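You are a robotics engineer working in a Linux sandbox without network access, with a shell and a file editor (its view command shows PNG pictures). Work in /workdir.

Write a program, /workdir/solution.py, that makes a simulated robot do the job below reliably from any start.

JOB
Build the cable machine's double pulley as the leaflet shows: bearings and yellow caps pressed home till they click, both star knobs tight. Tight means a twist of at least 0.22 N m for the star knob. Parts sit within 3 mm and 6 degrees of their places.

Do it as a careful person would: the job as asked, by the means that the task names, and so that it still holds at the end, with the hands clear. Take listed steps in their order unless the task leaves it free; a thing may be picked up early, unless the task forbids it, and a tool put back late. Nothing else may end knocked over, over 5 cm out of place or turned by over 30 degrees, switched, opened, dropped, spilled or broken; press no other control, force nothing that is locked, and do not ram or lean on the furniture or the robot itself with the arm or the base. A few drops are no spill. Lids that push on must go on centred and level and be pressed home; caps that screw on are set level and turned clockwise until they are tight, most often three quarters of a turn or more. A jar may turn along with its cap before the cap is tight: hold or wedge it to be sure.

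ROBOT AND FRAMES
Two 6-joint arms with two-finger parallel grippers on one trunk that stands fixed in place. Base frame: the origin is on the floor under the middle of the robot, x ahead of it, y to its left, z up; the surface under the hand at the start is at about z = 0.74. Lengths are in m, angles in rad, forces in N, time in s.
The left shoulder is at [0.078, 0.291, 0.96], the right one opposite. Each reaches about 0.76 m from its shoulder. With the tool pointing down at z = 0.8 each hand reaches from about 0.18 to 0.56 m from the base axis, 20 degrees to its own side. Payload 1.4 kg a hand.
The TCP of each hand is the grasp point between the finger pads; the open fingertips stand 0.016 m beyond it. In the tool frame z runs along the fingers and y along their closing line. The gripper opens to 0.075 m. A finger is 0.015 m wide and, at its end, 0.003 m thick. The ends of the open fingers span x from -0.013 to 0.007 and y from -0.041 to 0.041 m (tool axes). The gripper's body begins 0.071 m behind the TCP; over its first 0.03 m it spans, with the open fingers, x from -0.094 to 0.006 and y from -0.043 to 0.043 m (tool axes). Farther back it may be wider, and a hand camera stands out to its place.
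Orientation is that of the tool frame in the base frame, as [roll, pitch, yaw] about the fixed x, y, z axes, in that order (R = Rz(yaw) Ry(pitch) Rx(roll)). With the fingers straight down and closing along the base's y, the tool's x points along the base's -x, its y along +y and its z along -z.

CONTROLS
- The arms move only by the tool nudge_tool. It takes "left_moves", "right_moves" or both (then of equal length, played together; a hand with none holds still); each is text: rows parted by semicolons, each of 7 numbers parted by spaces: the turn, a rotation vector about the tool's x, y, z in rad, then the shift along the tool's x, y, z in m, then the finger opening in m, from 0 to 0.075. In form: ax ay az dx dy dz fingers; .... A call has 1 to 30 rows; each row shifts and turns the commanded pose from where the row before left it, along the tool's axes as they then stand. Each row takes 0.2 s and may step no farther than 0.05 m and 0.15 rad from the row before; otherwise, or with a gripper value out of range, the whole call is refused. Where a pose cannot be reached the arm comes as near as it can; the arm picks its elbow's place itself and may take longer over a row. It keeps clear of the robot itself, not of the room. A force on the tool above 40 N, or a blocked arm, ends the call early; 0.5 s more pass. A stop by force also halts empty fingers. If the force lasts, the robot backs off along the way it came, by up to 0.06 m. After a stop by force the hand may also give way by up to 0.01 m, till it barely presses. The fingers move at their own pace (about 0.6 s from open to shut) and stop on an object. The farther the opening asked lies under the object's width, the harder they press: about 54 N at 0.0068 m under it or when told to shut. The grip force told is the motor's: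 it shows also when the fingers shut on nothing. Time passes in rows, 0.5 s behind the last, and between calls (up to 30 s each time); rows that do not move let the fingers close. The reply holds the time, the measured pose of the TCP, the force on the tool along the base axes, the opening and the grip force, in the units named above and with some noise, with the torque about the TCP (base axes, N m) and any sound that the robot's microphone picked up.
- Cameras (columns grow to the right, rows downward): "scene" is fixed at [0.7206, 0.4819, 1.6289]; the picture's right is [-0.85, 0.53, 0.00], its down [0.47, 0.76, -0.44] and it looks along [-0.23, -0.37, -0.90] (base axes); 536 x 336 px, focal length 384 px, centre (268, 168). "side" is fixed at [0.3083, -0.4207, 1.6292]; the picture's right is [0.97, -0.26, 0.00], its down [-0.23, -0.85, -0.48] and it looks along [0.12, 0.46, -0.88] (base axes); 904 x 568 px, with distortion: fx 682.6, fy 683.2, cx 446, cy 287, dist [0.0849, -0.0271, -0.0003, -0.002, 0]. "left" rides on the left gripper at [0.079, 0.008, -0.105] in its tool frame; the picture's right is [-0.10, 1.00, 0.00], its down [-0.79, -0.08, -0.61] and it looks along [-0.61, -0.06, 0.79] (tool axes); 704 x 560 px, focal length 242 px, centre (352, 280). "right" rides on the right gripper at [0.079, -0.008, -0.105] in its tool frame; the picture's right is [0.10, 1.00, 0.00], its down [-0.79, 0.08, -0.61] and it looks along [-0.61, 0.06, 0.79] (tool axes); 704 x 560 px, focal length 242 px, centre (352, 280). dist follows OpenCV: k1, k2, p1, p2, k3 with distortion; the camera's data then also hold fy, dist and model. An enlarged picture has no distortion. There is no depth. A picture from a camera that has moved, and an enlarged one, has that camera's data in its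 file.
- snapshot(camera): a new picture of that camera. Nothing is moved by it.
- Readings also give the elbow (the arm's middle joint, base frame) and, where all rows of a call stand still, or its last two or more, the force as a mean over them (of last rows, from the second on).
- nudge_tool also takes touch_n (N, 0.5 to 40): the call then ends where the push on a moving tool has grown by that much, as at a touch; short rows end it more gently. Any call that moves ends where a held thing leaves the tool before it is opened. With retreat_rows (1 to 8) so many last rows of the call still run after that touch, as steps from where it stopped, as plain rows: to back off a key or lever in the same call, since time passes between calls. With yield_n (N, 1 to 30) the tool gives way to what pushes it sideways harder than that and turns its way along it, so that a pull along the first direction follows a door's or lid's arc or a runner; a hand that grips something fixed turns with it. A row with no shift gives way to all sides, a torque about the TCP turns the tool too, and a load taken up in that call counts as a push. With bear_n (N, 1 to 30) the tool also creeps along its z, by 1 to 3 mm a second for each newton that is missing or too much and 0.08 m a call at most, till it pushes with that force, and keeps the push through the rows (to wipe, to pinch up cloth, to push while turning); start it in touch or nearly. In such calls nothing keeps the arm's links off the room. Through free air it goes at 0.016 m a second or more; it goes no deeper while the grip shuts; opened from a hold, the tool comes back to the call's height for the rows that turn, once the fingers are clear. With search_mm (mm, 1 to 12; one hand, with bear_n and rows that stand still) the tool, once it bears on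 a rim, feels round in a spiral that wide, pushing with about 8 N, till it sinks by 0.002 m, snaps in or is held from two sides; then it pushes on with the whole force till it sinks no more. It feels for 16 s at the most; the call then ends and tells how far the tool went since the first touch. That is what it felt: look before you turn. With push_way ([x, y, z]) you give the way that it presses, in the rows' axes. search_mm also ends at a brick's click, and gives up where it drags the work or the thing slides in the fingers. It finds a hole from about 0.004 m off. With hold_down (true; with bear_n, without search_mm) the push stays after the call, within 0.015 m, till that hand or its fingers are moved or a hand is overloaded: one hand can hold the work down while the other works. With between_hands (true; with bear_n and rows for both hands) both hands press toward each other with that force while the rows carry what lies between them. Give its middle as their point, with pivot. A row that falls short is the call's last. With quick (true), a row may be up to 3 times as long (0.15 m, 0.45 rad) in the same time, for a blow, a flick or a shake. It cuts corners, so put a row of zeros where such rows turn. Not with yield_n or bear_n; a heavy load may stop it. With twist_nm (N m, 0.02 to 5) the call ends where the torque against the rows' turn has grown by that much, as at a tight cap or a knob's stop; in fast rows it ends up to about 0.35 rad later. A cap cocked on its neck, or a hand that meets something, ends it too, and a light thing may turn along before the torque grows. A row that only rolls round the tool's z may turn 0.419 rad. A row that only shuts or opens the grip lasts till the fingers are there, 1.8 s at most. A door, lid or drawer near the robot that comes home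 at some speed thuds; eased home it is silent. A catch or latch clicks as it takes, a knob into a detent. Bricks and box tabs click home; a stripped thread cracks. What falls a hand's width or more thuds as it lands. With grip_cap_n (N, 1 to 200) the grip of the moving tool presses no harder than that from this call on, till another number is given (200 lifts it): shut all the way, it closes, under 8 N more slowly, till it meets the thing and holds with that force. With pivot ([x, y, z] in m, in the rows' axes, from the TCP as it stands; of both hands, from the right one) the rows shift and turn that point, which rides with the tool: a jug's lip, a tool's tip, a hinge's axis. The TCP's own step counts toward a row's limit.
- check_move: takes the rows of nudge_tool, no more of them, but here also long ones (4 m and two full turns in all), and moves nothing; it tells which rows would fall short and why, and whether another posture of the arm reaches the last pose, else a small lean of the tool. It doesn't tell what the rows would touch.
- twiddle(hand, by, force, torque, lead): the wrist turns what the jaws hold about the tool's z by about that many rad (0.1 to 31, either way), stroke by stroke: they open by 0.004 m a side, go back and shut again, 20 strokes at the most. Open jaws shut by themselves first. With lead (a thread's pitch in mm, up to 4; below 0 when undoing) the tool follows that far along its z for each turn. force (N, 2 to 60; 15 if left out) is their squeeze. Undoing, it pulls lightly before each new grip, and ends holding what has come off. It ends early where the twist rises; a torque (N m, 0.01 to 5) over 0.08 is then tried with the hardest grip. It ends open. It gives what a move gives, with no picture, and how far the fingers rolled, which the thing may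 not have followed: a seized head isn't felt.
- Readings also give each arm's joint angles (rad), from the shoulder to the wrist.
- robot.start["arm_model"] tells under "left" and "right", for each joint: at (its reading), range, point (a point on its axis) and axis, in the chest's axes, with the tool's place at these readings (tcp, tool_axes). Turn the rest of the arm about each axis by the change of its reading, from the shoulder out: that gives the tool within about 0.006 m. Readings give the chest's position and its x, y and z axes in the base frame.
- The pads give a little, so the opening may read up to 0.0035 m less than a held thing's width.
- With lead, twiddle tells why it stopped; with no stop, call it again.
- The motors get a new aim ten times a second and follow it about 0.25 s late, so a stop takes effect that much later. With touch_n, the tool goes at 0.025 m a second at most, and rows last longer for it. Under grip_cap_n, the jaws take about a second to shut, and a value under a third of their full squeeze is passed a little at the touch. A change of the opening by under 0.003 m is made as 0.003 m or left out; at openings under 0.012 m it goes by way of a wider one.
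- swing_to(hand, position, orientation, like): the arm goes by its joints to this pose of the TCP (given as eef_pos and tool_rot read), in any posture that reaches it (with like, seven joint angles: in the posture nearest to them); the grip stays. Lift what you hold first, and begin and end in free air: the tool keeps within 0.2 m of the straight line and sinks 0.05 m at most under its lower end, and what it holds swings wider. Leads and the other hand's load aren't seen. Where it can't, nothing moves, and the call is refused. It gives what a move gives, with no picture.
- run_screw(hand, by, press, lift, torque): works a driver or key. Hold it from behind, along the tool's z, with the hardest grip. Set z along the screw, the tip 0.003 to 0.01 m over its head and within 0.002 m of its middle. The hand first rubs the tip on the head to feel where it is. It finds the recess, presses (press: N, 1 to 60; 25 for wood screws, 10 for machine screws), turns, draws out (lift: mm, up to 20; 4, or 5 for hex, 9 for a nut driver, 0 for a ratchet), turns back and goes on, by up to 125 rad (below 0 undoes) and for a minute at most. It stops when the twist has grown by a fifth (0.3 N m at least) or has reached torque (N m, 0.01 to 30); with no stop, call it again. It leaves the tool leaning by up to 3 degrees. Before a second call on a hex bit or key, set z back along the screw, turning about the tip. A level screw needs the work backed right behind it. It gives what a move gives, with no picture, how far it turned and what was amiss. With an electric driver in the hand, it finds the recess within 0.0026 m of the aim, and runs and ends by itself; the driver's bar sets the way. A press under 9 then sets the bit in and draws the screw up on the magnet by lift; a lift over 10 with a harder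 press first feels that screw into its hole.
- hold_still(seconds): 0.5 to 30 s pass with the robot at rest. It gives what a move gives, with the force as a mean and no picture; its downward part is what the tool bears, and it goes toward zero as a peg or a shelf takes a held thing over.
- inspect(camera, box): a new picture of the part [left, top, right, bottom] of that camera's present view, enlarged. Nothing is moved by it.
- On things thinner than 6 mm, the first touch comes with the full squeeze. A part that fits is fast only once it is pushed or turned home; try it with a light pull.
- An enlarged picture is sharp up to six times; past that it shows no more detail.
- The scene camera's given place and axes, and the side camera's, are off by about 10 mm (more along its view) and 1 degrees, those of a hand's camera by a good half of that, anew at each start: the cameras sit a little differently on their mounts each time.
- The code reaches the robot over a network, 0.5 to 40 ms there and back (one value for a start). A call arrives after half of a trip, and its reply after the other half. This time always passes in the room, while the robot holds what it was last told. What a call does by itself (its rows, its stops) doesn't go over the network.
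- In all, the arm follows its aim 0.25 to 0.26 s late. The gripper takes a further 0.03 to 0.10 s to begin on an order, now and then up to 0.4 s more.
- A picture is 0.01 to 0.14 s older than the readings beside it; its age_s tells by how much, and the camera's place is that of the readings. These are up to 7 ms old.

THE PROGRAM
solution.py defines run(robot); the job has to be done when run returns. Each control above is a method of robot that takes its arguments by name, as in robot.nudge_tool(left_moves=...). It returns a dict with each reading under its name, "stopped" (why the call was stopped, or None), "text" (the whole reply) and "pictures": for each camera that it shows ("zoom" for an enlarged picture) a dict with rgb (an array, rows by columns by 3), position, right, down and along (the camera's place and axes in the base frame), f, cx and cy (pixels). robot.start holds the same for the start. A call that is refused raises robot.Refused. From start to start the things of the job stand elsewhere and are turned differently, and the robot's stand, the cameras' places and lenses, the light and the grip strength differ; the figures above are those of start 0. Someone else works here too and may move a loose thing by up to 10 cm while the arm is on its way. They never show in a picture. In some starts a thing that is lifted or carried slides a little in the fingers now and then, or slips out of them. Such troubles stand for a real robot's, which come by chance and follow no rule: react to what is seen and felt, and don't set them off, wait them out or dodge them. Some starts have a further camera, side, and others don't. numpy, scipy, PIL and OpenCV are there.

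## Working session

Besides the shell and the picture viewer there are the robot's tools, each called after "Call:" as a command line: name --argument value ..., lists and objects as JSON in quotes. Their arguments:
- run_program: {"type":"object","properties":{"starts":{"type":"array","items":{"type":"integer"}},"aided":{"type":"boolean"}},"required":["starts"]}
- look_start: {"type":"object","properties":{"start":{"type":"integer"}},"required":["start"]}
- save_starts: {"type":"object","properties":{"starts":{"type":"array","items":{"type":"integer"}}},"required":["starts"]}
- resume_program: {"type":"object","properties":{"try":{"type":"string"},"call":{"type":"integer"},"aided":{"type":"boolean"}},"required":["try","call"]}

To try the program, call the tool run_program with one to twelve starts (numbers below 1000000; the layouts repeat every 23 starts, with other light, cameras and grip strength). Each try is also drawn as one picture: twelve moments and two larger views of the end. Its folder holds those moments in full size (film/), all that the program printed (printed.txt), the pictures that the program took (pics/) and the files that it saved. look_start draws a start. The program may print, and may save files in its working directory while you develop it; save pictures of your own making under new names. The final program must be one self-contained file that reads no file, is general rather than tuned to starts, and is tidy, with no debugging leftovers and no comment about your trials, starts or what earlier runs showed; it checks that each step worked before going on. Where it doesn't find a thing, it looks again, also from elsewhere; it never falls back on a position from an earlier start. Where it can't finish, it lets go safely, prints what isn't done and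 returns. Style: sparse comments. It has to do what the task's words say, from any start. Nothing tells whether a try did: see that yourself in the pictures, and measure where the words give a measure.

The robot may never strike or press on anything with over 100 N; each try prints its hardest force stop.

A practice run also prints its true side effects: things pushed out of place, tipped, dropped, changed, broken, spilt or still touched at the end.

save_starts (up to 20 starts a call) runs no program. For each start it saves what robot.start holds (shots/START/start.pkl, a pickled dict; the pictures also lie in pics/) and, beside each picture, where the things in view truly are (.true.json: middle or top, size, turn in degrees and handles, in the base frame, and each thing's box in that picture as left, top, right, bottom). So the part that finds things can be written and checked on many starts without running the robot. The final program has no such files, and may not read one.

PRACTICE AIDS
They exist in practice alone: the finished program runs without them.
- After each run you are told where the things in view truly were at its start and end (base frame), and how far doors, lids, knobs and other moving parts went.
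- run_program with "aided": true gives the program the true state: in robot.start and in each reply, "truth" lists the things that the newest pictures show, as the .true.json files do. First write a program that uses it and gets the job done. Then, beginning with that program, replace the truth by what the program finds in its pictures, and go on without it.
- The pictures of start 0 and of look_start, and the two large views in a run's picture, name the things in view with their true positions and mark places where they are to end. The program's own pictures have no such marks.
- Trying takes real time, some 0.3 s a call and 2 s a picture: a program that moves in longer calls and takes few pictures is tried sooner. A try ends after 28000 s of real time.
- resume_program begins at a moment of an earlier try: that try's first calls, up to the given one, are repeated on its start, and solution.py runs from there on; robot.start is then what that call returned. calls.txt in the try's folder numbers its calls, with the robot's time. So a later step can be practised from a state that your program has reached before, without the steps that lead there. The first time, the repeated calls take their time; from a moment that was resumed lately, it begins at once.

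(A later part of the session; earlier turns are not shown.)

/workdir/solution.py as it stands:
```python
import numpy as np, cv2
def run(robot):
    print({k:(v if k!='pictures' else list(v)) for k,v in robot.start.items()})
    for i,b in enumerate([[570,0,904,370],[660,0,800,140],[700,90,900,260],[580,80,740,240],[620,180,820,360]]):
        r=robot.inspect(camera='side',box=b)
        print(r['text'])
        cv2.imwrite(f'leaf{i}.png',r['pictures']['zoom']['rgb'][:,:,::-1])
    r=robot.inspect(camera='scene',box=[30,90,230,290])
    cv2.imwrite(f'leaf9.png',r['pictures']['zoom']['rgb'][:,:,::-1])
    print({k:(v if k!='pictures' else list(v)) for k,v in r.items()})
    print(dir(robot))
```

View /workdir/pics/a.png

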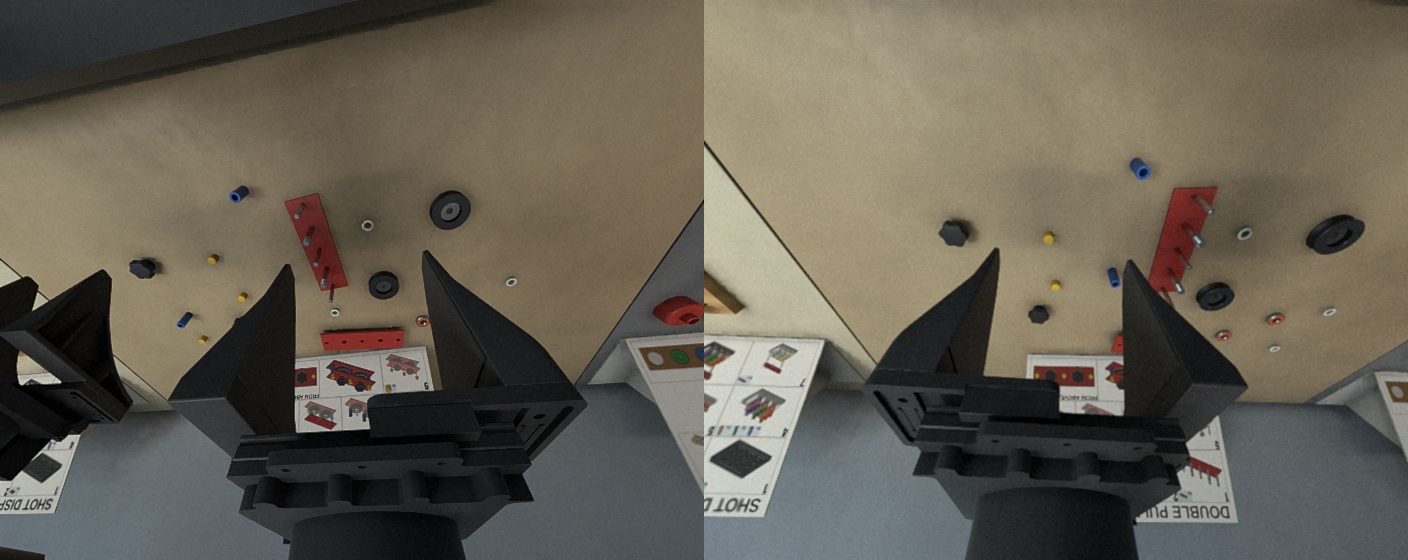

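```bash
cd /workdir/dev; cat > base0.py <<'E'
import numpy as np, cv2, pickle, time
from scipy.spatial.transform import Rotation as Rot
np.set_printoptions(precision=4,suppress=True,linewidth=170)
R0=np.diag([-1.,1,-1])
def rx(a): return Rot.from_rotvec([a,0,0]).as_matrix()
def ry(a): return Rot.from_rotvec([0,a,0]).as_matrix()
def rz(a): return Rot.from_rotvec([0,0,a]).as_matrix()
def rv(R): return Rot.from_matrix(R).as_rotvec()
BASE={'left':np.array([.06,.3,.96]),'right':np.array([.06,-.3,.96])}
def ik(h,p,R):
    W=p-0.044*R[:,0]-0.1663*R[:,2]-BASE[h]
    az=np.arctan2(W[1],W[0])
    phi,a5,a6=Rot.from_matrix(rz(-az)@R@R0).as_euler('YXZ')
    r=np.hypot(W[0],W[1])-0.02+0.074*np.sin(phi); z=W[2]+0.074*np.cos(phi)
    L1,L2=0.264,np.hypot(.245,.06); D=np.hypot(r,z)
    c=(D*D-L1*L1-L2*L2)/(2*L1*L2)
    if abs(c)>1: return None
    e=np.arccos(c)
    q2=np.arctan2(r,z)-np.arctan2(L2*np.sin(e),L1+L2*np.cos(e))
    q3=e+np.arctan2(.06,.245)
    q4=phi-q2-q3+np.pi
    s=1 if h=='left' else -1
    return np.array([-s*az,q2,0,q3,q4,np.pi/2+s*a5,s*a6])
def toolR(yaw,tilt): return rz(yaw)@ry(-tilt)@R0
def azim(h,p): return np.arctan2(p[1]-BASE[h][1],p[0]-BASE[h][0])
LOG=[]
class Arm:
    def __init__(s,robot,h):
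        s.r=robot;s.h=h;s.read(robot.start);s.cp=s.p.copy();s.cR=s.R.copy();s.g=s.w
    def read(s,d):
        s.d=d;h=s.h
        s.p=np.array(d[h+'_eef_pos']);s.R=Rot.from_euler('xyz',d[h+'_tool_rot']).as_matrix();s.w=d[h+'_gripper_width'];s.q=np.array(d[h+'_joint angles']);s.F=np.array(d[h+'_wrist_force']);s.T=np.array(d[h+'_ft_torque'])
    def go(s,p,R=None,g=None,n=None,still=0,step=.03,**kw):
        R=s.cR if R is None else R; p=np.array(p,float)
        if g is not None: s.g=g
        w=rv(s.cR.T@R)
        n=n or int(max(1,np.ceil(np.linalg.norm(p-s.cp)/step),np.ceil(np.linalg.norm(w)/.12)))
        rows=[];Rc=s.cR
        for i in range(n):
            rows.append([*(w/n),*(Rc.T@(p-s.cp)/n),s.g]);Rc=Rc@Rot.from_rotvec(w/n).as_matrix()
        rows+=[[0]*6+[s.g]]*still
        t0=time.time()
        d=s.r.nudge_tool(**{s.h+'_moves':'; '.join(' '.join('%.6f'%v for v in r) for r in rows)},**kw)
        s.cp=p;s.cR=R;s.read(d)
        print(s.h,'cmd',p,'err mm',np.round((s.p-p)*1e3,1),'rot deg',np.round(np.degrees(rv(s.R@R.T)),2),'F',s.F,'w',s.w,'t',d['time'],d['stopped'],list(d.get('pictures',{})),'%.2f'%(time.time()-t0))
        return d
    def snap(s,name,box=None):
        t0=time.time()
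        d=s.r.snapshot(camera=s.h) if box is None else s.r.inspect(camera=s.h,box=box)
        pic=list(d['pictures'].values())[0]
        cv2.imwrite(name+'.png',pic['rgb'][:,:,::-1])
        LOG.append(dict(name=name,h=s.h,p=s.p,R=s.R,q=s.q,w=s.w,pic={k:v for k,v in pic.items() if k!='rgb'},truth=d.get('truth')))
        pickle.dump(LOG,open('log.pkl','wb'))
        print('  snap',name,pic['rgb'].shape,pic['f'],'%.2f'%(time.time()-t0),d['text'][:100])
        return pic
E
cat base0.py > ../solution.py; cat >> ../solution.py <<'E'
def run(robot):
    L=Arm(robot,'left');Rr=Arm(robot,'right')
    print(ik('left',L.p,L.R),L.q,ik('right',Rr.p,Rr.R),Rr.q)
    d=Rr.go([.3,-.35,.98],toolR(0,0))
    print(d['text'])
    Rr.go(Rr.cp,n=1);Rr.go(Rr.cp,n=3)
    p=np.array([.417,.072,.86]);R=toolR(azim('left',p),0)
    L.go(p,R);L.go(p,n=1);L.go(p,n=3)
    L.snap('a0');L.snap('a0z',[250,150,450,350])
    for ax in range(3):
        for k in [1,1,1,1,1,1,-1,-1,-1,-1,-1,-1,-1,-1,1,1]:
            L.go(L.cp+np.eye(3)[ax]*.001*k,n=1)
    L.go([.417,.072,.83],R)
    L.snap('a1');L.snap('a1z',[250,150,450,350])
    L.go([.417,.072,.83],toolR(azim('left',p),.5))
    L.snap('a2');L.snap('a2z',[250,150,450,350])
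    L.go([.417,.072,.83],toolR(-1.5,.3))
    L.snap('a3');L.snap('a3z',[250,150,450,350])
    L.snap('a3zz',[300,220,400,320])
E
```

```text
(no output)
```

Call:
run_program --starts '[0]' --aided true

```text
start 0: the program ran to its end; ended at 48 s after 66 calls; force stops 0; side effects: none; picture: runs/003_start0/film.png
truly, at the start (base frame, m): axle plate middle [0.417, 0.072, 0.77], turned 5.0 degrees; axle spacer middle [0.66, 0.389, 0.744], turned 80.0 degrees; axle spacer middle [0.537, 0.415, 0.744], turned -82.0 degrees; cable sheave middle [0.378, 0.289, 0.749], turned 163.0 degrees; axle spacer middle [0.385, 0.161, 0.744], turned 104.0 degrees; axle spacer middle [0.57, 0.069, 0.744], turned 14.0 degrees; cable sheave middle [0.51, 0.176, 0.749], turned 15.0 degrees; guard sleeve middle [0.303, -0.021, 0.757], turned 18.0 degrees; guard sleeve middle [0.469, -0.016, 0.757], turned -133.0 degrees; guard sleeve middle [0.537, -0.251, 0.757], turned -175.0 degrees; cover plate middle [0.655, 0.116, 0.756], turned -94.0 degrees; ball bearing middle [0.623, 0.253, 0.744], turned -138.0 degrees; star knob middle [0.571, -0.136, 0.752], turned 52.0 degrees; ball bearing middle [0.565, 0.328, 0.744], turned 137.0 degrees; star knob middle [0.406, -0.257, 0.752], turned 115.0 degrees; post cap middle [0.614, -0.258, 0.747], turned -130.0 degrees
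truly, at the end (base frame, m): axle plate middle [0.417, 0.072, 0.77], turned 5.0 degrees; axle spacer middle [0.66, 0.389, 0.744], turned 80.0 degrees; axle spacer middle [0.537, 0.415, 0.744], turned -82.0 degrees; cable sheave middle [0.378, 0.289, 0.749], turned 163.0 degrees; axle spacer middle [0.385, 0.161, 0.744], turned 104.0 degrees; axle spacer middle [0.57, 0.069, 0.744], turned 14.0 degrees; cable sheave middle [0.51, 0.176, 0.749], turned 15.0 degrees; guard sleeve middle [0.303, -0.021, 0.757], turned 18.0 degrees; guard sleeve middle [0.469, -0.016, 0.757], turned -133.0 degrees; guard sleeve middle [0.537, -0.251, 0.757], turned -175.0 degrees; cover plate middle [0.655, 0.116, 0.756], turned -94.0 degrees; ball bearing middle [0.623, 0.253, 0.744], turned -138.0 degrees; star knob middle [0.571, -0.136, 0.752], turned 52.0 degrees; ball bearing middle [0.565, 0.328, 0.744], turned 137.0 degrees; star knob middle [0.406, -0.257, 0.752], turned 115.0 degrees; post cap middle [0.614, -0.258, 0.747], turned -130.0 degrees
6
left cmd [0.417 0.072 0.864] err mm [-4.4  1.7 -3.3] rot deg [-0.45  1.71  0.69] F [-3.5  1.9 -1.3] w 0.075 t 34.4 None [] 0.36
left cmd [0.417 0.072 0.865] err mm [-4.5  1.8 -4.3] rot deg [-0.45  1.71  0.69] F [-3.5  2.7 -1.9] w 0.075 t 35.1 None [] 0.36
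left cmd [0.417 0.072 0.866] err mm [-4.6  1.8 -5.2] rot deg [-0.45  1.71  0.69] F [-3.2  3.2 -1.4] w 0.075 t 35.9 None [] 0.39
left cmd [0.417 0.072 0.865] err mm [-4.4  1.8 -4.2] rot deg [-0.45  1.71  0.69] F [-2.3  2.2 -1.5] w 0.075 t 36.6 None [] 0.37
left cmd [0.417 0.072 0.864] err mm [-4.4  1.7 -3.3] rot deg [-0.45  1.71  0.69] F [-2.3  2.3 -0.2] w 0.075 t 37.3 None [] 0.38
left cmd [0.417 0.072 0.863] err mm [-4.3  1.6 -2.4] rot deg [-0.51  1.61  0.69] F [-2.   1.9  0.5] w 0.075 t 38.0 None [] 0.50
left cmd [0.417 0.072 0.862] err mm [-4.2  1.5 -1.4] rot deg [-0.51  1.61  0.69] F [-2.5  0.8 -0.1] w 0.075 t 38.8 None [] 0.37
left cmd [0.417 0.072 0.861] err mm [-4.1  1.5 -0.5] rot deg [-0.51  1.61  0.69] F [-1.2  1.5 -1.7] w 0.075 t 39.5 None [] 0.36
left cmd [0.417 0.072 0.86 ] err mm [-4.1  1.5  0.5] rot deg [-0.51  1.61  0.69] F [-1.4  2.1  0.3] w 0.075 t 40.2 None [] 0.36
left cmd [0.417 0.072 0.859] err mm [-4.   1.4  1.4] rot deg [-0.51  1.61  0.69] F [-2.2  1.   0.2] w 0.075 t 41.0 None [] 0.37
left cmd [0.417 0.072 0.858] err mm [-3.9  1.4  2.4] rot deg [-0.58  1.51  0.69] F [-2.6  1.1  0.1] w 0.075 t 41.7 None [] 0.36
left cmd [0.417 0.072 0.859] err mm [-4.   1.4  1.4] rot deg [-0.51  1.61  0.69] F [-2.8  2.2 -0.2] w 0.075 t 42.4 None [] 0.36
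left cmd [0.417 0.072 0.86 ] err mm [-4.1  1.5  0.5] rot deg [-0.51  1.61  0.69] F [-2.6  1.1 -0.3] w 0.075 t 43.1 None [] 0.48
left cmd [0.417 0.072 0.83 ] err mm [-0.7 -1.  15.4] rot deg [-1.31  0.35  0.67] F [0.  0.  1.7] w 0.075 t 44.1 None [] 0.48
  snap a1 (560, 704, 3) 241.8 0.56 taken
  snap a1z (560, 704, 3) 677.0 0.48 2.80 times; it has an f, cx and cy of its own
left cmd [0.417 0.072 0.83 ] err mm [-12.5   7.2 -13.3] rot deg [1.67 4.56 0.46] F [ 3.6 -1.9 -1. ] w 0.075 t 45.7 None [] 0.80
  snap a2 (560, 704, 3) 241.8 0.58 taken
  snap a2z (560, 704, 3) 677.0 0.48 2.80 times; it has an f, cx and cy of its own
left cmd [0.417 0.072 0.83 ] err mm [ 4.1 -0.7  6.6] rot deg [-0.34 -2.15  2.18] F [-4.6  2.2  0.2] w 0.075 t 47.9 None [] 0.99
  snap a3 (560, 704, 3) 241.8 0.69 taken
  snap a3z (560, 704, 3) 677.0 0.46 2.80 times; it has an f, cx and cy of its own
  snap a3zz (560, 704, 3) 1353.9 0.43 5.60 times; it has an f, cx and cy of its own
```

```bash
cd /workdir/runs/003_start0; cat printed.txt; ls
```

```text
[0.4715 0.1683 0.     1.5003 1.458  1.5474 0.463 ] [0.471 0.169 0.    1.499 1.459 1.548 0.464] [0.5479 0.279  0.     1.5945 1.2559 1.5541 0.5364] [0.548 0.279 0.    1.595 1.255 1.553 0.536]
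right cmd [ 0.3  -0.35  0.98] err mm [ 3.6  3.4 -6.2] rot deg [ 0.02 -0.29 -1.41] F [ 1.3  0.4 -1. ] w 0.075 t 2.2 None [] 1.02
time: 2.2
left_eef_pos: [0.2973, 0.1528, 1.0157]
left_tool_rot: [-3.114, 0.003, 3.135]
left_wrist_force: [-0.2, -1.0, 0.1]
left_ft_torque: [-0.02, -0.01, -0.01]
left_gripper_width: 0.075
left_grasp_force: 0.2
left_joint angles: [0.471, 0.169, 0.0, 1.499, 1.457, 1.546, 0.464]
left_elbow: [0.1169, 0.271, 1.2201]
right_eef_pos: [0.3036, -0.3466, 0.9738]
right_tool_rot: [-3.142, 0.005, 3.117]
right_wrist_force: [1.3, 0.4, -1.0]
right_ft_torque: [-0.03, -0.09, -0.04]
right_gripper_width: 0.075
right_grasp_force: 0.1
right_joint angles: [-0.166, 0.07, 0.0, 1.777, 1.29, 1.571, -0.14]
right_elbow: [0.098, -0.3062, 1.2229]
right joints allow a turn about the tool's z of: [2.269, -1.92]
chest position: [0.0001, -0.0, 0.96]
chest axes: [[1.0, 0.0, 0.0], [0.0, 1.0, 0.0], [0.0, 0.0, 1.0]]
right cmd [ 0.3  -0.35  0.98] err mm [ 3.1  2.3 -6. ] rot deg [ 0.02 -0.23 -0.21] F [ 0.5  1.8 -1.5] w 0.075 t 2.9 None [] 0.36
right cmd [ 0.3  -0.35  0.98] err mm [ 3.2  2.3 -6. ] rot deg [ 0.02 -0.23 -0.21] F [ 1.3  0.6 -0.4] w 0.075 t 4.0 None [] 0.51
left cmd [0.417 0.072 0.86 ] err mm [-6.2  2.5  5.2] rot deg [-0.53  1.4   2.06] F [-5.6  4.4 -0.9] w 0.075 t 6.2 None [] 1.01
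left cmd [0.417 0.072 0.86 ] err mm [-5.2  2.5  5.8] rot deg [-0.74  1.27  1.48] F [-5.7  3.5 -0.8] w 0.075 t 6.9 None [] 0.47
left cmd [0.417 0.072 0.86 ] err mm [-5.2  2.5  5.8] rot deg [-0.74  1.27  1.48] F [-5.4  3.3 -0.6] w 0.075 t 8.0 None [] 0.52
  snap a0 (560, 704, 3) 241.8 0.68 taken
  snap a0z (560, 704, 3) 677.0 0.49 2.80 times; it has an f, cx and cy of its own
left cmd [0.418 0.072 0.86 ] err mm [-4.8  1.7  6.9] rot deg [-0.95  0.93  1.36] F [-7.1  3.4 -0.4] w 0.075 t 8.8 None [] 0.37
left cmd [0.419 0.072 0.86 ] err mm [-5.4  1.7  7.3] rot deg [-1.01  0.83  1.31] F [-6.5  3.9 -1.2] w 0.075 t 9.5 None [] 0.36
left cmd [0.42  0.072 0.86 ] err mm [-3.6  0.2  8. ] rot deg [-1.22  0.49  1.24] F [-6.3  5.2  0.3] w 0.075 t 10.3 None [] 0.36
left cmd [0.421 0.072 0.86 ] err mm [-3.3 -0.4  7.7] rot deg [-1.25  0.44  1.13] F [-6.   4.3 -0.7] w 0.075 t 11.0 None [] 0.37
left cmd [0.422 0.072 0.86 ] err mm [-3.7 -0.7  7.1] rot deg [-1.25  0.44  1.07] F [-6.   4.2 -0.5] w 0.075 t 11.8 None [] 0.43
left cmd [0.423 0.072 0.86 ] err mm [-3.  -1.8  7. ] rot deg [-1.4   0.2   1.07] F [-7.   4.2 -0.6] w 0.075 t 12.5 None [] 0.49
left cmd [0.422 0.072 0.86 ] err mm [-1.9 -1.9  6.9] rot deg [-1.4   0.2   1.07] F [-4.6  3.2  0.8] w 0.075 t 13.3 None [] 0.39
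left cmd [0.421 0.072 0.86 ] err mm [-0.8 -2.1  7. ] rot deg [-1.4   0.2   1.07] F [-2.4  2.4  0.7] w 0.075 t 14.0 None [] 0.37
left cmd [0.42  0.072 0.86 ] err mm [ 0.3 -2.2  7.1] rot deg [-1.46  0.1   1.07] F [-0.8  1.3  0.4] w 0.075 t 14.7 None [] 0.38
left cmd [0.419 0.072 0.86 ] err mm [ 1.5 -2.5  7. ] rot deg [-1.46  0.1   1.07] F [ 1.7 -0.7  2. ] w 0.075 t 15.4 None [] 0.37
left cmd [0.418 0.072 0.86 ] err mm [ 2.5 -2.5  7. ] rot deg [-1.46  0.1   1.07] F [ 0.5 -1.3  1.6] w 0.075 t 16.2 None [] 0.37
left cmd [0.417 0.072 0.86 ] err mm [ 2.  -1.7  5.9] rot deg [-1.31  0.35  1.07] F [ 2.5 -1.4  1. ] w 0.075 t 16.9 None [] 0.38
left cmd [0.416 0.072 0.86 ] err mm [ 1.4 -0.9  4.6] rot deg [-1.1   0.69  1.08] F [ 2.5 -1.   1.2] w 0.075 t 17.6 None [] 0.49
left cmd [0.415 0.072 0.86 ] err mm [0.8 0.2 3.1] rot deg [-0.88  1.03  1.08] F [ 4.7 -0.9  0.9] w 0.075 t 18.4 None [] 0.37
left cmd [0.416 0.072 0.86 ] err mm [-0.8 -0.3  2.9] rot deg [-0.82  1.12  0.97] F [ 1.3 -0.2  1. ] w 0.075 t 19.1 None [] 0.37
left cmd [0.417 0.072 0.86 ] err mm [-1.9 -0.2  2.8] rot deg [-0.82  1.12  0.97] F [-0.4  1.1 -0.1] w 0.075 t 19.8 None [] 0.36
left cmd [0.417 0.073 0.86 ] err mm [-1.8 -1.1  2.8] rot deg [-0.82  1.12  0.97] F [-1.8  0.9  0.1] w 0.075 t 20.5 None [] 0.38
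left cmd [0.417 0.074 0.86 ] err mm [-1.6 -2.   2.9] rot deg [-0.82  1.12  0.97] F [ 1.5 -0.3 -0.1] w 0.075 t 21.2 None [] 0.38
left cmd [0.417 0.075 0.86 ] err mm [-1.6 -3.   2.9] rot deg [-0.82  1.12  0.97] F [ 0.9 -1.5  0.7] w 0.075 t 22.0 None [] 0.37
left cmd [0.417 0.076 0.86 ] err mm [-1.7 -3.3  2.5] rot deg [-0.73  1.06  0.97] F [ 3.7 -2.2  0.7] w 0.075 t 22.7 None [] 0.51
left cmd [0.417 0.077 0.86 ] err mm [-2.4 -3.1  1.7] rot deg [-0.57  1.31  0.97] F [ 3.7 -2.8  1.4] w 0.075 t 23.5 None [] 0.43
left cmd [0.417 0.078 0.86 ] err mm [-3.6 -2.6  0.3] rot deg [-0.36  1.65  0.86] F [ 4.7 -2.6  0.9] w 0.075 t 24.3 None [] 0.38
left cmd [0.417 0.077 0.86 ] err mm [-4.1 -2.4  0. ] rot deg [-0.36  1.65  0.8 ] F [ 2.3 -1.2  1. ] w 0.075 t 25.0 None [] 0.38
left cmd [0.417 0.076 0.86 ] err mm [-4.1 -1.4  0. ] rot deg [-0.36  1.65  0.8 ] F [ 2.6 -1.4  0.9] w 0.075 t 25.7 None [] 0.36
left cmd [0.417 0.075 0.86 ] err mm [-4.4 -0.8  0. ] rot deg [-0.36  1.65  0.8 ] F [ 0.9  0.5 -1. ] w 0.075 t 26.4 None [] 0.38
left cmd [0.417 0.074 0.86 ] err mm [-4.5  0.2  0. ] rot deg [-0.36  1.65  0.8 ] F [ 1.1 -0.2  0.5] w 0.075 t 27.2 None [] 0.38
left cmd [0.417 0.073 0.86 ] err mm [-4.7  1.1 -0.2] rot deg [-0.45  1.71  0.69] F [-1.7  1.5  0.3] w 0.075 t 27.9 None [] 0.50
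left cmd [0.417 0.072 0.86 ] err mm [-4.9  2.  -0.2] rot deg [-0.45  1.71  0.69] F [-2.9  3.  -0.5] w 0.075 t 28.6 None [] 0.39
left cmd [0.417 0.071 0.86 ] err mm [-4.9  3.  -0.2] rot deg [-0.45  1.71  0.69] F [-2.7  2.1  0.4] w 0.075 t 29.3 None [] 0.40
left cmd [0.417 0.07  0.86 ] err mm [-4.5  3.6  0.3] rot deg [-0.51  1.61  0.69] F [-4.8  2.5 -0.2] w 0.075 t 30.1 None [] 0.38
left cmd [0.417 0.071 0.86 ] err mm [-4.1  2.4  0.4] rot deg [-0.51  1.61  0.69] F [-2.2  2.1 -0.5] w 0.075 t 30.8 None [] 0.37
left cmd [0.417 0.072 0.86 ] err mm [-4.   1.4  0.4] rot deg [-0.51  1.61  0.69] F [-2.3  2.3  0.3] w 0.075 t 31.5 None [] 0.37
left cmd [0.417 0.072 0.861] err mm [-4.1  1.5 -0.6] rot deg [-0.51  1.61  0.69] F [-2.7  2.2 -0.2] w 0.075 t 32.2 None [] 0.36
left cmd [0.417 0.072 0.862] err mm [-4.2  1.5 -1.5] rot deg [-0.51  1.61  0.69] F [-3.1  2.5 -1.2] w 0.075 t 33.0 None [] 0.47
left cmd [0.417 0.072 0.863] err mm [-4.3  1.6 -2.4] rot deg [-0.51  1.61  0.69] F [-2.8  1.3 -1. ] w 0.075 t 33.7 None [] 0.36
left cmd [0.417 0.072 0.864] err mm [-4.4  1.7 -3.3] rot deg [-0.45  1.71  0.69] F [-3.5  1.9 -1.3] w 0.075 t 34.4 None [] 0.36
left cmd [0.417 0.072 0.865] err mm [-4.5  1.8 -4.3] rot deg [-0.45  1.71  0.69] F [-3.5  2.7 -1.9] w 0.075 t 35.1 None [] 0.36
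left cmd [0.417 0.072 0.866] err mm [-4.6  1.8 -5.2] rot deg [-0.45  1.71  0.69] F [-3.2  3.2 -1.4] w 0.075 t 35.9 None [] 0.39
left cmd [0.417 0.072 0.865] err mm [-4.4  1.8 -4.2] rot deg [-0.45  1.71  0.69] F [-2.3  2.2 -1.5] w 0.075 t 36.6 None [] 0.37
left cmd [0.417 0.072 0.864] err mm [-4.4  1.7 -3.3] rot deg [-0.45  1.71  0.69] F [-2.3  2.3 -0.2] w 0.075 t 37.3 None [] 0.38
left cmd [0.417 0.072 0.863] err mm [-4.3  1.6 -2.4] rot deg [-0.51  1.61  0.69] F [-2.   1.9  0.5] w 0.075 t 38.0 None [] 0.50
left cmd [0.417 0.072 0.862] err mm [-4.2  1.5 -1.4] rot deg [-0.51  1.61  0.69] F [-2.5  0.8 -0.1] w 0.075 t 38.8 None [] 0.37
left cmd [0.417 0.072 0.861] err mm [-4.1  1.5 -0.5] rot deg [-0.51  1.61  0.69] F [-1.2  1.5 -1.7] w 0.075 t 39.5 None [] 0.36
left cmd [0.417 0.072 0.86 ] err mm [-4.1  1.5  0.5] rot deg [-0.51  1.61  0.69] F [-1.4  2.1  0.3] w 0.075 t 40.2 None [] 0.36
left cmd [0.417 0.072 0.859] err mm [-4.   1.4  1.4] rot deg [-0.51  1.61  0.69] F [-2.2  1.   0.2] w 0.075 t 41.0 None [] 0.37
left cmd [0.417 0.072 0.858] err mm [-3.9  1.4  2.4] rot deg [-0.58  1.51  0.69] F [-2.6  1.1  0.1] w 0.075 t 41.7 None [] 0.36
left cmd [0.417 0.072 0.859] err mm [-4.   1.4  1.4] rot deg [-0.51  1.61  0.69] F [-2.8  2.2 -0.2] w 0.075 t 42.4 None [] 0.36
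left cmd [0.417 0.072 0.86 ] err mm [-4.1  1.5  0.5] rot deg [-0.51  1.61  0.69] F [-2.6  1.1 -0.3] w 0.075 t 43.1 None [] 0.48
left cmd [0.417 0.072 0.83 ] err mm [-0.7 -1.  15.4] rot deg [-1.31  0.35  0.67] F [0.  0.  1.7] w 0.075 t 44.1 None [] 0.48
  snap a1 (560, 704, 3) 241.8 0.56 taken
  snap a1z (560, 704, 3) 677.0 0.48 2.80 times; it has an f, cx and cy of its own
left cmd [0.417 0.072 0.83 ] err mm [-12.5   7.2 -13.3] rot deg [1.67 4.56 0.46] F [ 3.6 -1.9 -1. ] w 0.075 t 45.7 None [] 0.80
  snap a2 (560, 704, 3) 241.8 0.58 taken
  snap a2z (560, 704, 3) 677.0 0.48 2.80 times; it has an f, cx and cy of its own
left cmd [0.417 0.072 0.83 ] err mm [ 4.1 -0.7  6.6] rot deg [-0.34 -2.15  2.18] F [-4.6  2.2  0.2] w 0.075 t 47.9 None [] 0.99
  snap a3 (560, 704, 3) 241.8 0.69 taken
  snap a3z (560, 704, 3) 677.0 0.46 2.80 times; it has an f, cx and cy of its own
  snap a3zz (560, 704, 3) 1353.9 0.43 5.60 times; it has an f, cx and cy of its own
a0.png
a0z.png
a1.png
a1z.png
a2.png
a2z.png
a3.png
a3z.png
a3zz.png
calls.txt
film
film.png
log.pkl
pics
printed.txt
solution.py
```

```bash
cd /workdir/dev; cat > mont.py <<'E'
import sys,cv2,numpy as np
# mont.py out cols width files...
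out,cols,w=sys.argv[1],int(sys.argv[2]),int(sys.argv[3])
ims=[]
for f in sys.argv[4:]:
    a=cv2.imread(f); s=w/a.shape[1]; a=cv2.resize(a,None,fx=s,fy=s,interpolation=cv2.INTER_AREA if s<1 else cv2.INTER_CUBIC)
    cv2.putText(a,f.split('/')[-1][:-4],(4,14),0,.45,(0,255,255),1); ims.append(a)
h=max(a.shape[0] for a in ims)
ims=[cv2.copyMakeBorder(a,0,h-a.shape[0],0,max(0,w-a.shape[1]),0)[:,:w] for a in ims]
while len(ims)%cols: ims.append(np.zeros_like(ims[0]))
cv2.imwrite('/workdir/pics/'+out+'.png',np.vstack([np.hstack(ims[i:i+cols]) for i in range(0,len(ims),cols)]))
E
cd ../runs/003_start0; python3 ../../dev/mont.py m 3 600 a1.png a2.png a3.png a1z.png a2z.png a3zz.png
```

```text
(no output)
```

View /workdir/pics/m.png

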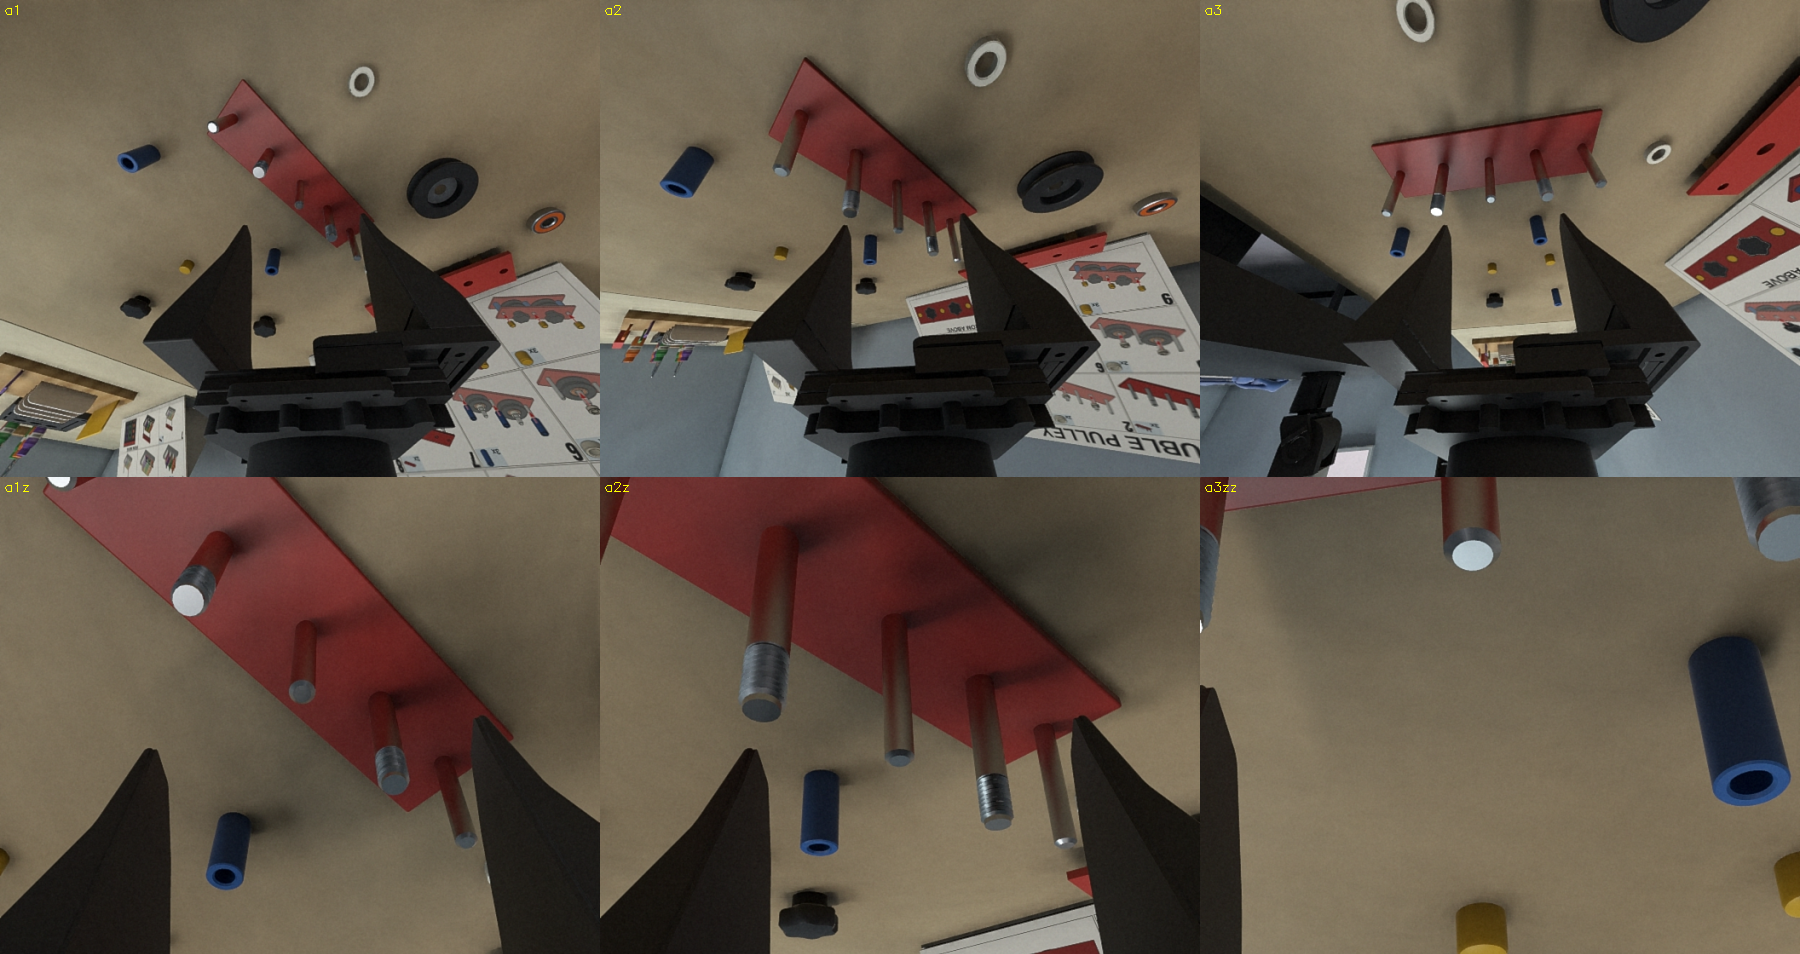

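```bash
cd /workdir/dev; cat >> base0.py <<'E'
def fk(h,q):
    s=1 if h=='left' else -1
    A=rz(-s*q[0]); phi=q[1]+q[3]+q[4]-np.pi
    P=np.array([.02,0,0])+ry(q[1])@[0,0,.264]+ry(q[1]+q[3]-np.pi/2)@[.245,0,.06]+ry(phi)@[0,0,-.074]
    R=A@ry(phi)@rx(s*(q[5]-np.pi/2))@rz(s*q[6])@R0
    return BASE[h]+A@P+.044*R[:,0]+.1663*R[:,2],R
E
cat base0.py > ../solution.py; cat >> ../solution.py <<'E'
def run(robot):
    L=Arm(robot,'left')
    D=[]
    p=np.array([.42,.2,.9]);R=toolR(azim('left',p),0.2)
    q0=ik('left',p,R); print(fk('left',q0),p,R)
    d=robot.swing_to(hand='left',position=list(p),orientation=list(Rot.from_matrix(R).as_euler('xyz')));L.read(d);L.cp=p;L.cR=R
    print(d['text'],q0)
    print(robot.check_move(left_moves='0 0 0 0 0 0.01 0.075')['text'])
    print(robot.check_move(left_moves='0 0 0 -0.5 0 0.0 0.075')['text'])
    def goq(q,**k):
        L.go(*fk('left',q),**k); D.append((q.copy(),ik('left',L.p,L.R),L.q,L.F,L.T,L.d['time'],L.p,L.R))
    goq(q0,n=2)
    amp=np.array([.04,.04,0,.04,.12,.08,.08])
    for k in list(range(1,9))+list(range(7,-9,-1))+list(range(-7,1)):
        goq(q0+amp*k/8,n=1)
    for k in range(4): goq(q0,n=5)
    for k in [1,-1,.5,-.5,0]:
        goq(q0+amp*k,n=1); goq(q0+amp*k,n=1); goq(q0+amp*k,n=1)
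    for k in [1,-1,.5,-.5,0]:
        goq(q0+amp*k,n=6); goq(q0+amp*k,n=1)
    pickle.dump(D,open('D.pkl','wb'))
E
cat > an1.py <<'E'
import sys
exec(open('/workdir/dev/base0.py').read())
D=pickle.load(open(sys.argv[1]+'/D.pkl','rb'))
def jac(h,q):
    p,R=fk(h,q);J=[]
    for i in (0,1,3,4,5,6):
        d=q.copy();d[i]+=1e-5;p2,R2=fk(h,d);J.append(np.r_[p2-p,rv(R2@R.T)]/1e-5)
    return np.array(J).T
I=[0,1,3,4,5,6]
np.set_printoptions(precision=2,suppress=True,linewidth=200,formatter={'float':lambda v:'%6.2f'%v})
f1=lambda v:' '.join('%6.1f'%x for x in v)
for qc,q,qr,F,T,t,p,R in D:
    print('%5.1f'%t,f1((qc-D[0][0])[I]*1e3),'|',f1((qc-q)[I]*1e3),'|',jac('left',q).T@np.r_[F,T])
E
```

```text
(no output)
```

Call:
run_program --starts '[0,1]'

```text
start 0: the program crashed; ended at 31 s after 41 calls; force stops 0; side effects: none; picture: runs/004_start0/film.png
truly, at the start (base frame, m): axle plate middle [0.417, 0.072, 0.77], turned 5.0 degrees; axle spacer middle [0.66, 0.389, 0.744], turned 80.0 degrees; axle spacer middle [0.537, 0.415, 0.744], turned -82.0 degrees; cable sheave middle [0.378, 0.289, 0.749], turned 163.0 degrees; axle spacer middle [0.385, 0.161, 0.744], turned 104.0 degrees; axle spacer middle [0.57, 0.069, 0.744], turned 14.0 degrees; cable sheave middle [0.51, 0.176, 0.749], turned 15.0 degrees; guard sleeve middle [0.303, -0.021, 0.757], turned 18.0 degrees; guard sleeve middle [0.469, -0.016, 0.757], turned -133.0 degrees; guard sleeve middle [0.537, -0.251, 0.757], turned -175.0 degrees; cover plate middle [0.655, 0.116, 0.756], turned -94.0 degrees; ball bearing middle [0.623, 0.253, 0.744], turned -138.0 degrees; star knob middle [0.571, -0.136, 0.752], turned 52.0 degrees; ball bearing middle [0.565, 0.328, 0.744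], turned 137.0 degrees; star knob middle [0.406, -0.257, 0.752], turned 115.0 degrees; post cap middle [0.614, -0.258, 0.747], turned -130.0 degrees
truly, at the end (base frame, m): axle plate middle [0.417, 0.072, 0.77], turned 5.0 degrees; axle spacer middle [0.66, 0.389, 0.744], turned 80.0 degrees; axle spacer middle [0.537, 0.415, 0.744], turned -82.0 degrees; cable sheave middle [0.378, 0.289, 0.749], turned 163.0 degrees; axle spacer middle [0.385, 0.161, 0.744], turned 104.0 degrees; axle spacer middle [0.57, 0.069, 0.744], turned 14.0 degrees; cable sheave middle [0.51, 0.176, 0.749], turned 15.0 degrees; guard sleeve middle [0.303, -0.021, 0.757], turned 18.0 degrees; guard sleeve middle [0.469, -0.016, 0.757], turned -133.0 degrees; guard sleeve middle [0.537, -0.251, 0.757], turned -175.0 degrees; cover plate middle [0.655, 0.116, 0.756], turned -94.0 degrees; ball bearing middle [0.623, 0.253, 0.744], turned -138.0 degrees; star knob middle [0.571, -0.136, 0.752], turned 52.0 degrees; ball bearing middle [0.565, 0.328, 0.744], turned 137.0 degrees; star knob middle [0.406, -0.257, 0.752], turned 115.0 degrees; post cap middle [0.614, -0.258, 0.747], turned -130.0 degrees
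 -1.3 -2.1] w 0.075 t 19.5 None [] 0.36
left cmd [0.4577 0.1956 0.9255] err mm [ -7.8   1.7 -15.7] rot deg [1.34 2.81 0.18] F [ 1.  -0.9 -1.9] w 0.075 t 20.2 None [] 0.36
left cmd [0.4524 0.196  0.9214] err mm [ -2.8   1.2 -11.8] rot deg [ 0.7   1.58 -0.33] F [ 0.  -0.3 -1.2] w 0.075 t 21.0 None [] 0.35
left cmd [0.447  0.1965 0.9174] err mm [ 2.3 -0.  -8.2] rot deg [ 0.1   0.21 -0.79] F [ 1.9  0.  -0.8] w 0.075 t 21.7 None [] 0.46
left cmd [0.4417 0.1971 0.9136] err mm [ 5.6 -1.3 -4.8] rot deg [-0.56 -0.7  -1.01] F [ 2.5 -0.5 -0.2] w 0.075 t 22.4 None [] 0.36
left cmd [0.4363 0.1977 0.91  ] err mm [ 7.2 -1.4 -1.6] rot deg [-1.3  -1.06 -0.71] F [ 1.3  0.  -0.5] w 0.075 t 23.2 None [] 0.36
left cmd [0.4309 0.1984 0.9065] err mm [ 7.5 -1.   1. ] rot deg [-1.33 -1.26 -0.59] F [ 1.3  0.7 -0.4] w 0.075 t 23.9 None [] 0.37
left cmd [0.4254 0.1992 0.9032] err mm [10.  -1.9  3.5] rot deg [-1.52 -1.88 -0.71] F [ 2.6 -0.3  1.6] w 0.075 t 24.6 None [] 0.37
left cmd [0.42 0.2  0.9 ] err mm [10.3 -2.2  5. ] rot deg [-1.53 -2.19 -0.81] F [2.4 0.6 1.2] w 0.075 t 25.3 None [] 0.36
left cmd [0.42 0.2  0.9 ] err mm [ 9.8 -1.8  5. ] rot deg [-1.4  -2.17 -0.61] F [ 1.8 -0.5  0.7] w 0.075 t 26.9 None [] 0.66
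left cmd [0.42 0.2  0.9 ] err mm [ 9.8 -1.8  5. ] rot deg [-1.4  -2.17 -0.61] F [2.5 0.  0.4] w 0.075 t 28.4 None [] 0.75
left cmd [0.42 0.2  0.9 ] err mm [ 9.8 -1.8  5. ] rot deg [-1.4  -2.17 -0.61] F [1.5 0.6 1.1] w 0.075 t 29.9 None [] 0.64
left cmd [0.42 0.2  0.9 ] err mm [ 9.8 -1.8  5. ] rot deg [-1.4  -2.17 -0.61] F [1.7 0.2 0.9] w 0.075 t 31.5 None [] 0.65
Traceback (most recent call last):
  File "solution.py", line 79, in run
    goq(q0+amp*k,n=1); goq(q0+amp*k,n=1); goq(q0+amp*k,n=1)
    ~~~^^^^^^^^^^^^^^
  File "solution.py", line 72, in goq
    L.go(*fk('left',q),**k); D.append((q.copy(),ik('left',L.p,L.R),L.q,L.F,L.T,L.d['time'],L.p,L.R))
    ~~~~^^^^^^^^^^^^^^^^^^^
  File "solution.py", line 43, in go
    d=s.r.nudge_tool(**{s.h+'_moves':'; '.join(' '.join('%.6f'%v for v in r) for r in rows)},**kw)
Refused: row 1 steps farther than a row can; nothing moved

start 1: the program crashed; ended at 1 s after 4 calls; force stops 0; side effects: none; picture: runs/004_start1/film.png
truly, at the start (base frame, m): axle plate middle [0.305, 0.154, 0.77], turned 178.0 degrees; axle spacer middle [0.563, 0.169, 0.744], turned -130.0 degrees; axle spacer middle [0.496, 0.255, 0.744], turned 34.0 degrees; cable sheave middle [0.506, 0.431, 0.749], turned -72.0 degrees; axle spacer middle [0.355, 0.387, 0.744], turned 74.0 degrees; axle spacer middle [0.529, 0.318, 0.744], turned 135.0 degrees; cable sheave middle [0.509, 0.574, 0.749], turned -6.0 degrees; guard sleeve middle [0.631, -0.084, 0.757], turned -28.0 degrees; guard sleeve middle [0.544, 0.031, 0.757], turned 89.0 degrees; guard sleeve middle [0.361, -0.01, 0.757], turned -132.0 degrees; cover plate middle [0.66, 0.109, 0.756], turned -89.0 degrees; ball bearing middle [0.48, 0.099, 0.744], turned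 116.0 degrees; star knob middle [0.536, -0.292, 0.752], turned -17.0 degrees; ball bearing middle [0.571, 0.236, 0.744], turned 155.0 degrees; star knob middle [0.523, -0.052, 0.752], turned -84.0 degrees; post cap middle [0.565, -0.141, 0.747], turned -1.0 degrees
truly, at the end (base frame, m): axle plate middle [0.305, 0.154, 0.77], turned 178.0 degrees; axle spacer middle [0.563, 0.169, 0.744], turned -130.0 degrees; axle spacer middle [0.496, 0.255, 0.744], turned 34.0 degrees; cable sheave middle [0.506, 0.431, 0.749], turned -72.0 degrees; axle spacer middle [0.355, 0.387, 0.744], turned 74.0 degrees; axle spacer middle [0.529, 0.318, 0.744], turned 135.0 degrees; cable sheave middle [0.509, 0.574, 0.749], turned -6.0 degrees; guard sleeve middle [0.631, -0.084, 0.757], turned -28.0 degrees; guard sleeve middle [0.544, 0.031, 0.757], turned 89.0 degrees; guard sleeve middle [0.361, -0.01, 0.757], turned -132.0 degrees; cover plate middle [0.66, 0.109, 0.756], turned -89.0 degrees; ball bearing middle [0.48, 0.099, 0.744], turned 116.0 degrees; star knob middle [0.536, -0.292, 0.752], turned -17.0 degrees; ball bearing middle [0.571, 0.236, 0.744], turned 155.0 degrees; star knob middle [0.523, -0.052, 0.752], turned -84.0 degrees; post cap middle [0.565, -0.141, 0.747], turned -1.0 degrees
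(array([0.42, 0.2 , 0.9 ]), array([[-0.9443,  0.2676,  0.1914],
       [ 0.2623,  0.9635, -0.0532],
       [-0.1987,  0.    , -0.9801]])) [0.42 0.2  0.9 ] [[-0.9443  0.2676  0.1914]
 [ 0.2623  0.9635 -0.0532]
 [-0.1987  0.     -0.9801]]
time: 1.4
left_eef_pos: [0.4178, 0.1983, 0.9105]
left_tool_rot: [-3.138, 0.204, 2.828]
left_wrist_force: [0.1, -0.2, 1.2]
left_ft_torque: [-0.03, 0.04, -0.07]
left_gripper_width: 0.0751
left_grasp_force: 0.1
left_joint angles: [0.276, 0.384, 0.0, 1.627, 0.927, 1.56, -0.037]
left_elbow: [0.1749, 0.267, 1.205]
right_eef_pos: [0.315, -0.1049, 0.9584]
right_tool_rot: [3.121, 0.005, -3.124]
right_wrist_force: [0.0, -0.4, -0.4]
right_ft_torque: [-0.01, -0.01, 0.01]
right_gripper_width: 0.0751
right_grasp_force: 0.1
right_joint angles: [0.572, 0.316, 0.0, 1.545, 1.265, 1.555, 0.555]
right_elbow: [0.1459, -0.2453, 1.2111]
chest position: [0.0002, 0.0, 0.96]
chest axes: [[1.0, -0.0001, 0.0], [0.0001, 1.0, 0.0], [0.0, 0.0, 1.0]] [0.2709 0.4035 0.     1.6417 0.8964 1.5708 0.    ]
every row is in reach
left hand would fall short: row 1 (row 1: joint 4 at its end (1 is at the shoulder); short by 0.373 m and 0.0 rad; no clear posture reaches the last pose from here)
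Traceback (most recent call last):
  File "solution.py", line 73, in run
    goq(q0,n=2)
    ~~~^^^^^^^^
  File "solution.py", line 72, in goq
    L.go(*fk('left',q),**k); D.append((q.copy(),ik('left',L.p,L.R),L.q,L.F,L.T,L.d['time'],L.p,L.R))
    ~~~~^^^^^^^^^^^^^^^^^^^
  File "solution.py", line 43, in go
    d=s.r.nudge_tool(**{s.h+'_moves':'; '.join(' '.join('%.6f'%v for v in r) for r in rows)},**kw)
Refused: 0.0751 is not a number from 0 to 0.075
```

```bash
cd /workdir/dev; sed -i 's/s.cR=s.R.copy();s.g=s.w/s.cR=s.R.copy();s.g=.075/' base0.py; sed -i 's/s.cR=s.R.copy();s.g=s.w/s.cR=s.R.copy();s.g=.075/; s/goq(q0+amp\*k,n=1); goq(q0+amp\*k,n=1); goq(q0+amp\*k,n=1)/goq(q0+amp*k,step=.045); goq(q0+amp*k,n=1); goq(q0+amp*k,n=1)/; s/^        print(s.h,.cmd/        if VERB: print(s.h,'"'"'cmd/; s/^LOG=\[\]/LOG=[];VERB=0/' ../solution.py; grep -n VERB ../solution.py
```

```text
26:LOG=[];VERB=0
45:        if VERB: print(s.h,'cmd',p,'err mm',np.round((s.p-p)*1e3,1),'rot deg',np.round(np.degrees(rv(s.R@R.T)),2),'F',s.F,'w',s.w,'t',d['time'],d['stopped'],list(d.get('pictures',{})),'%.2f'%(time.time()-t0))
```

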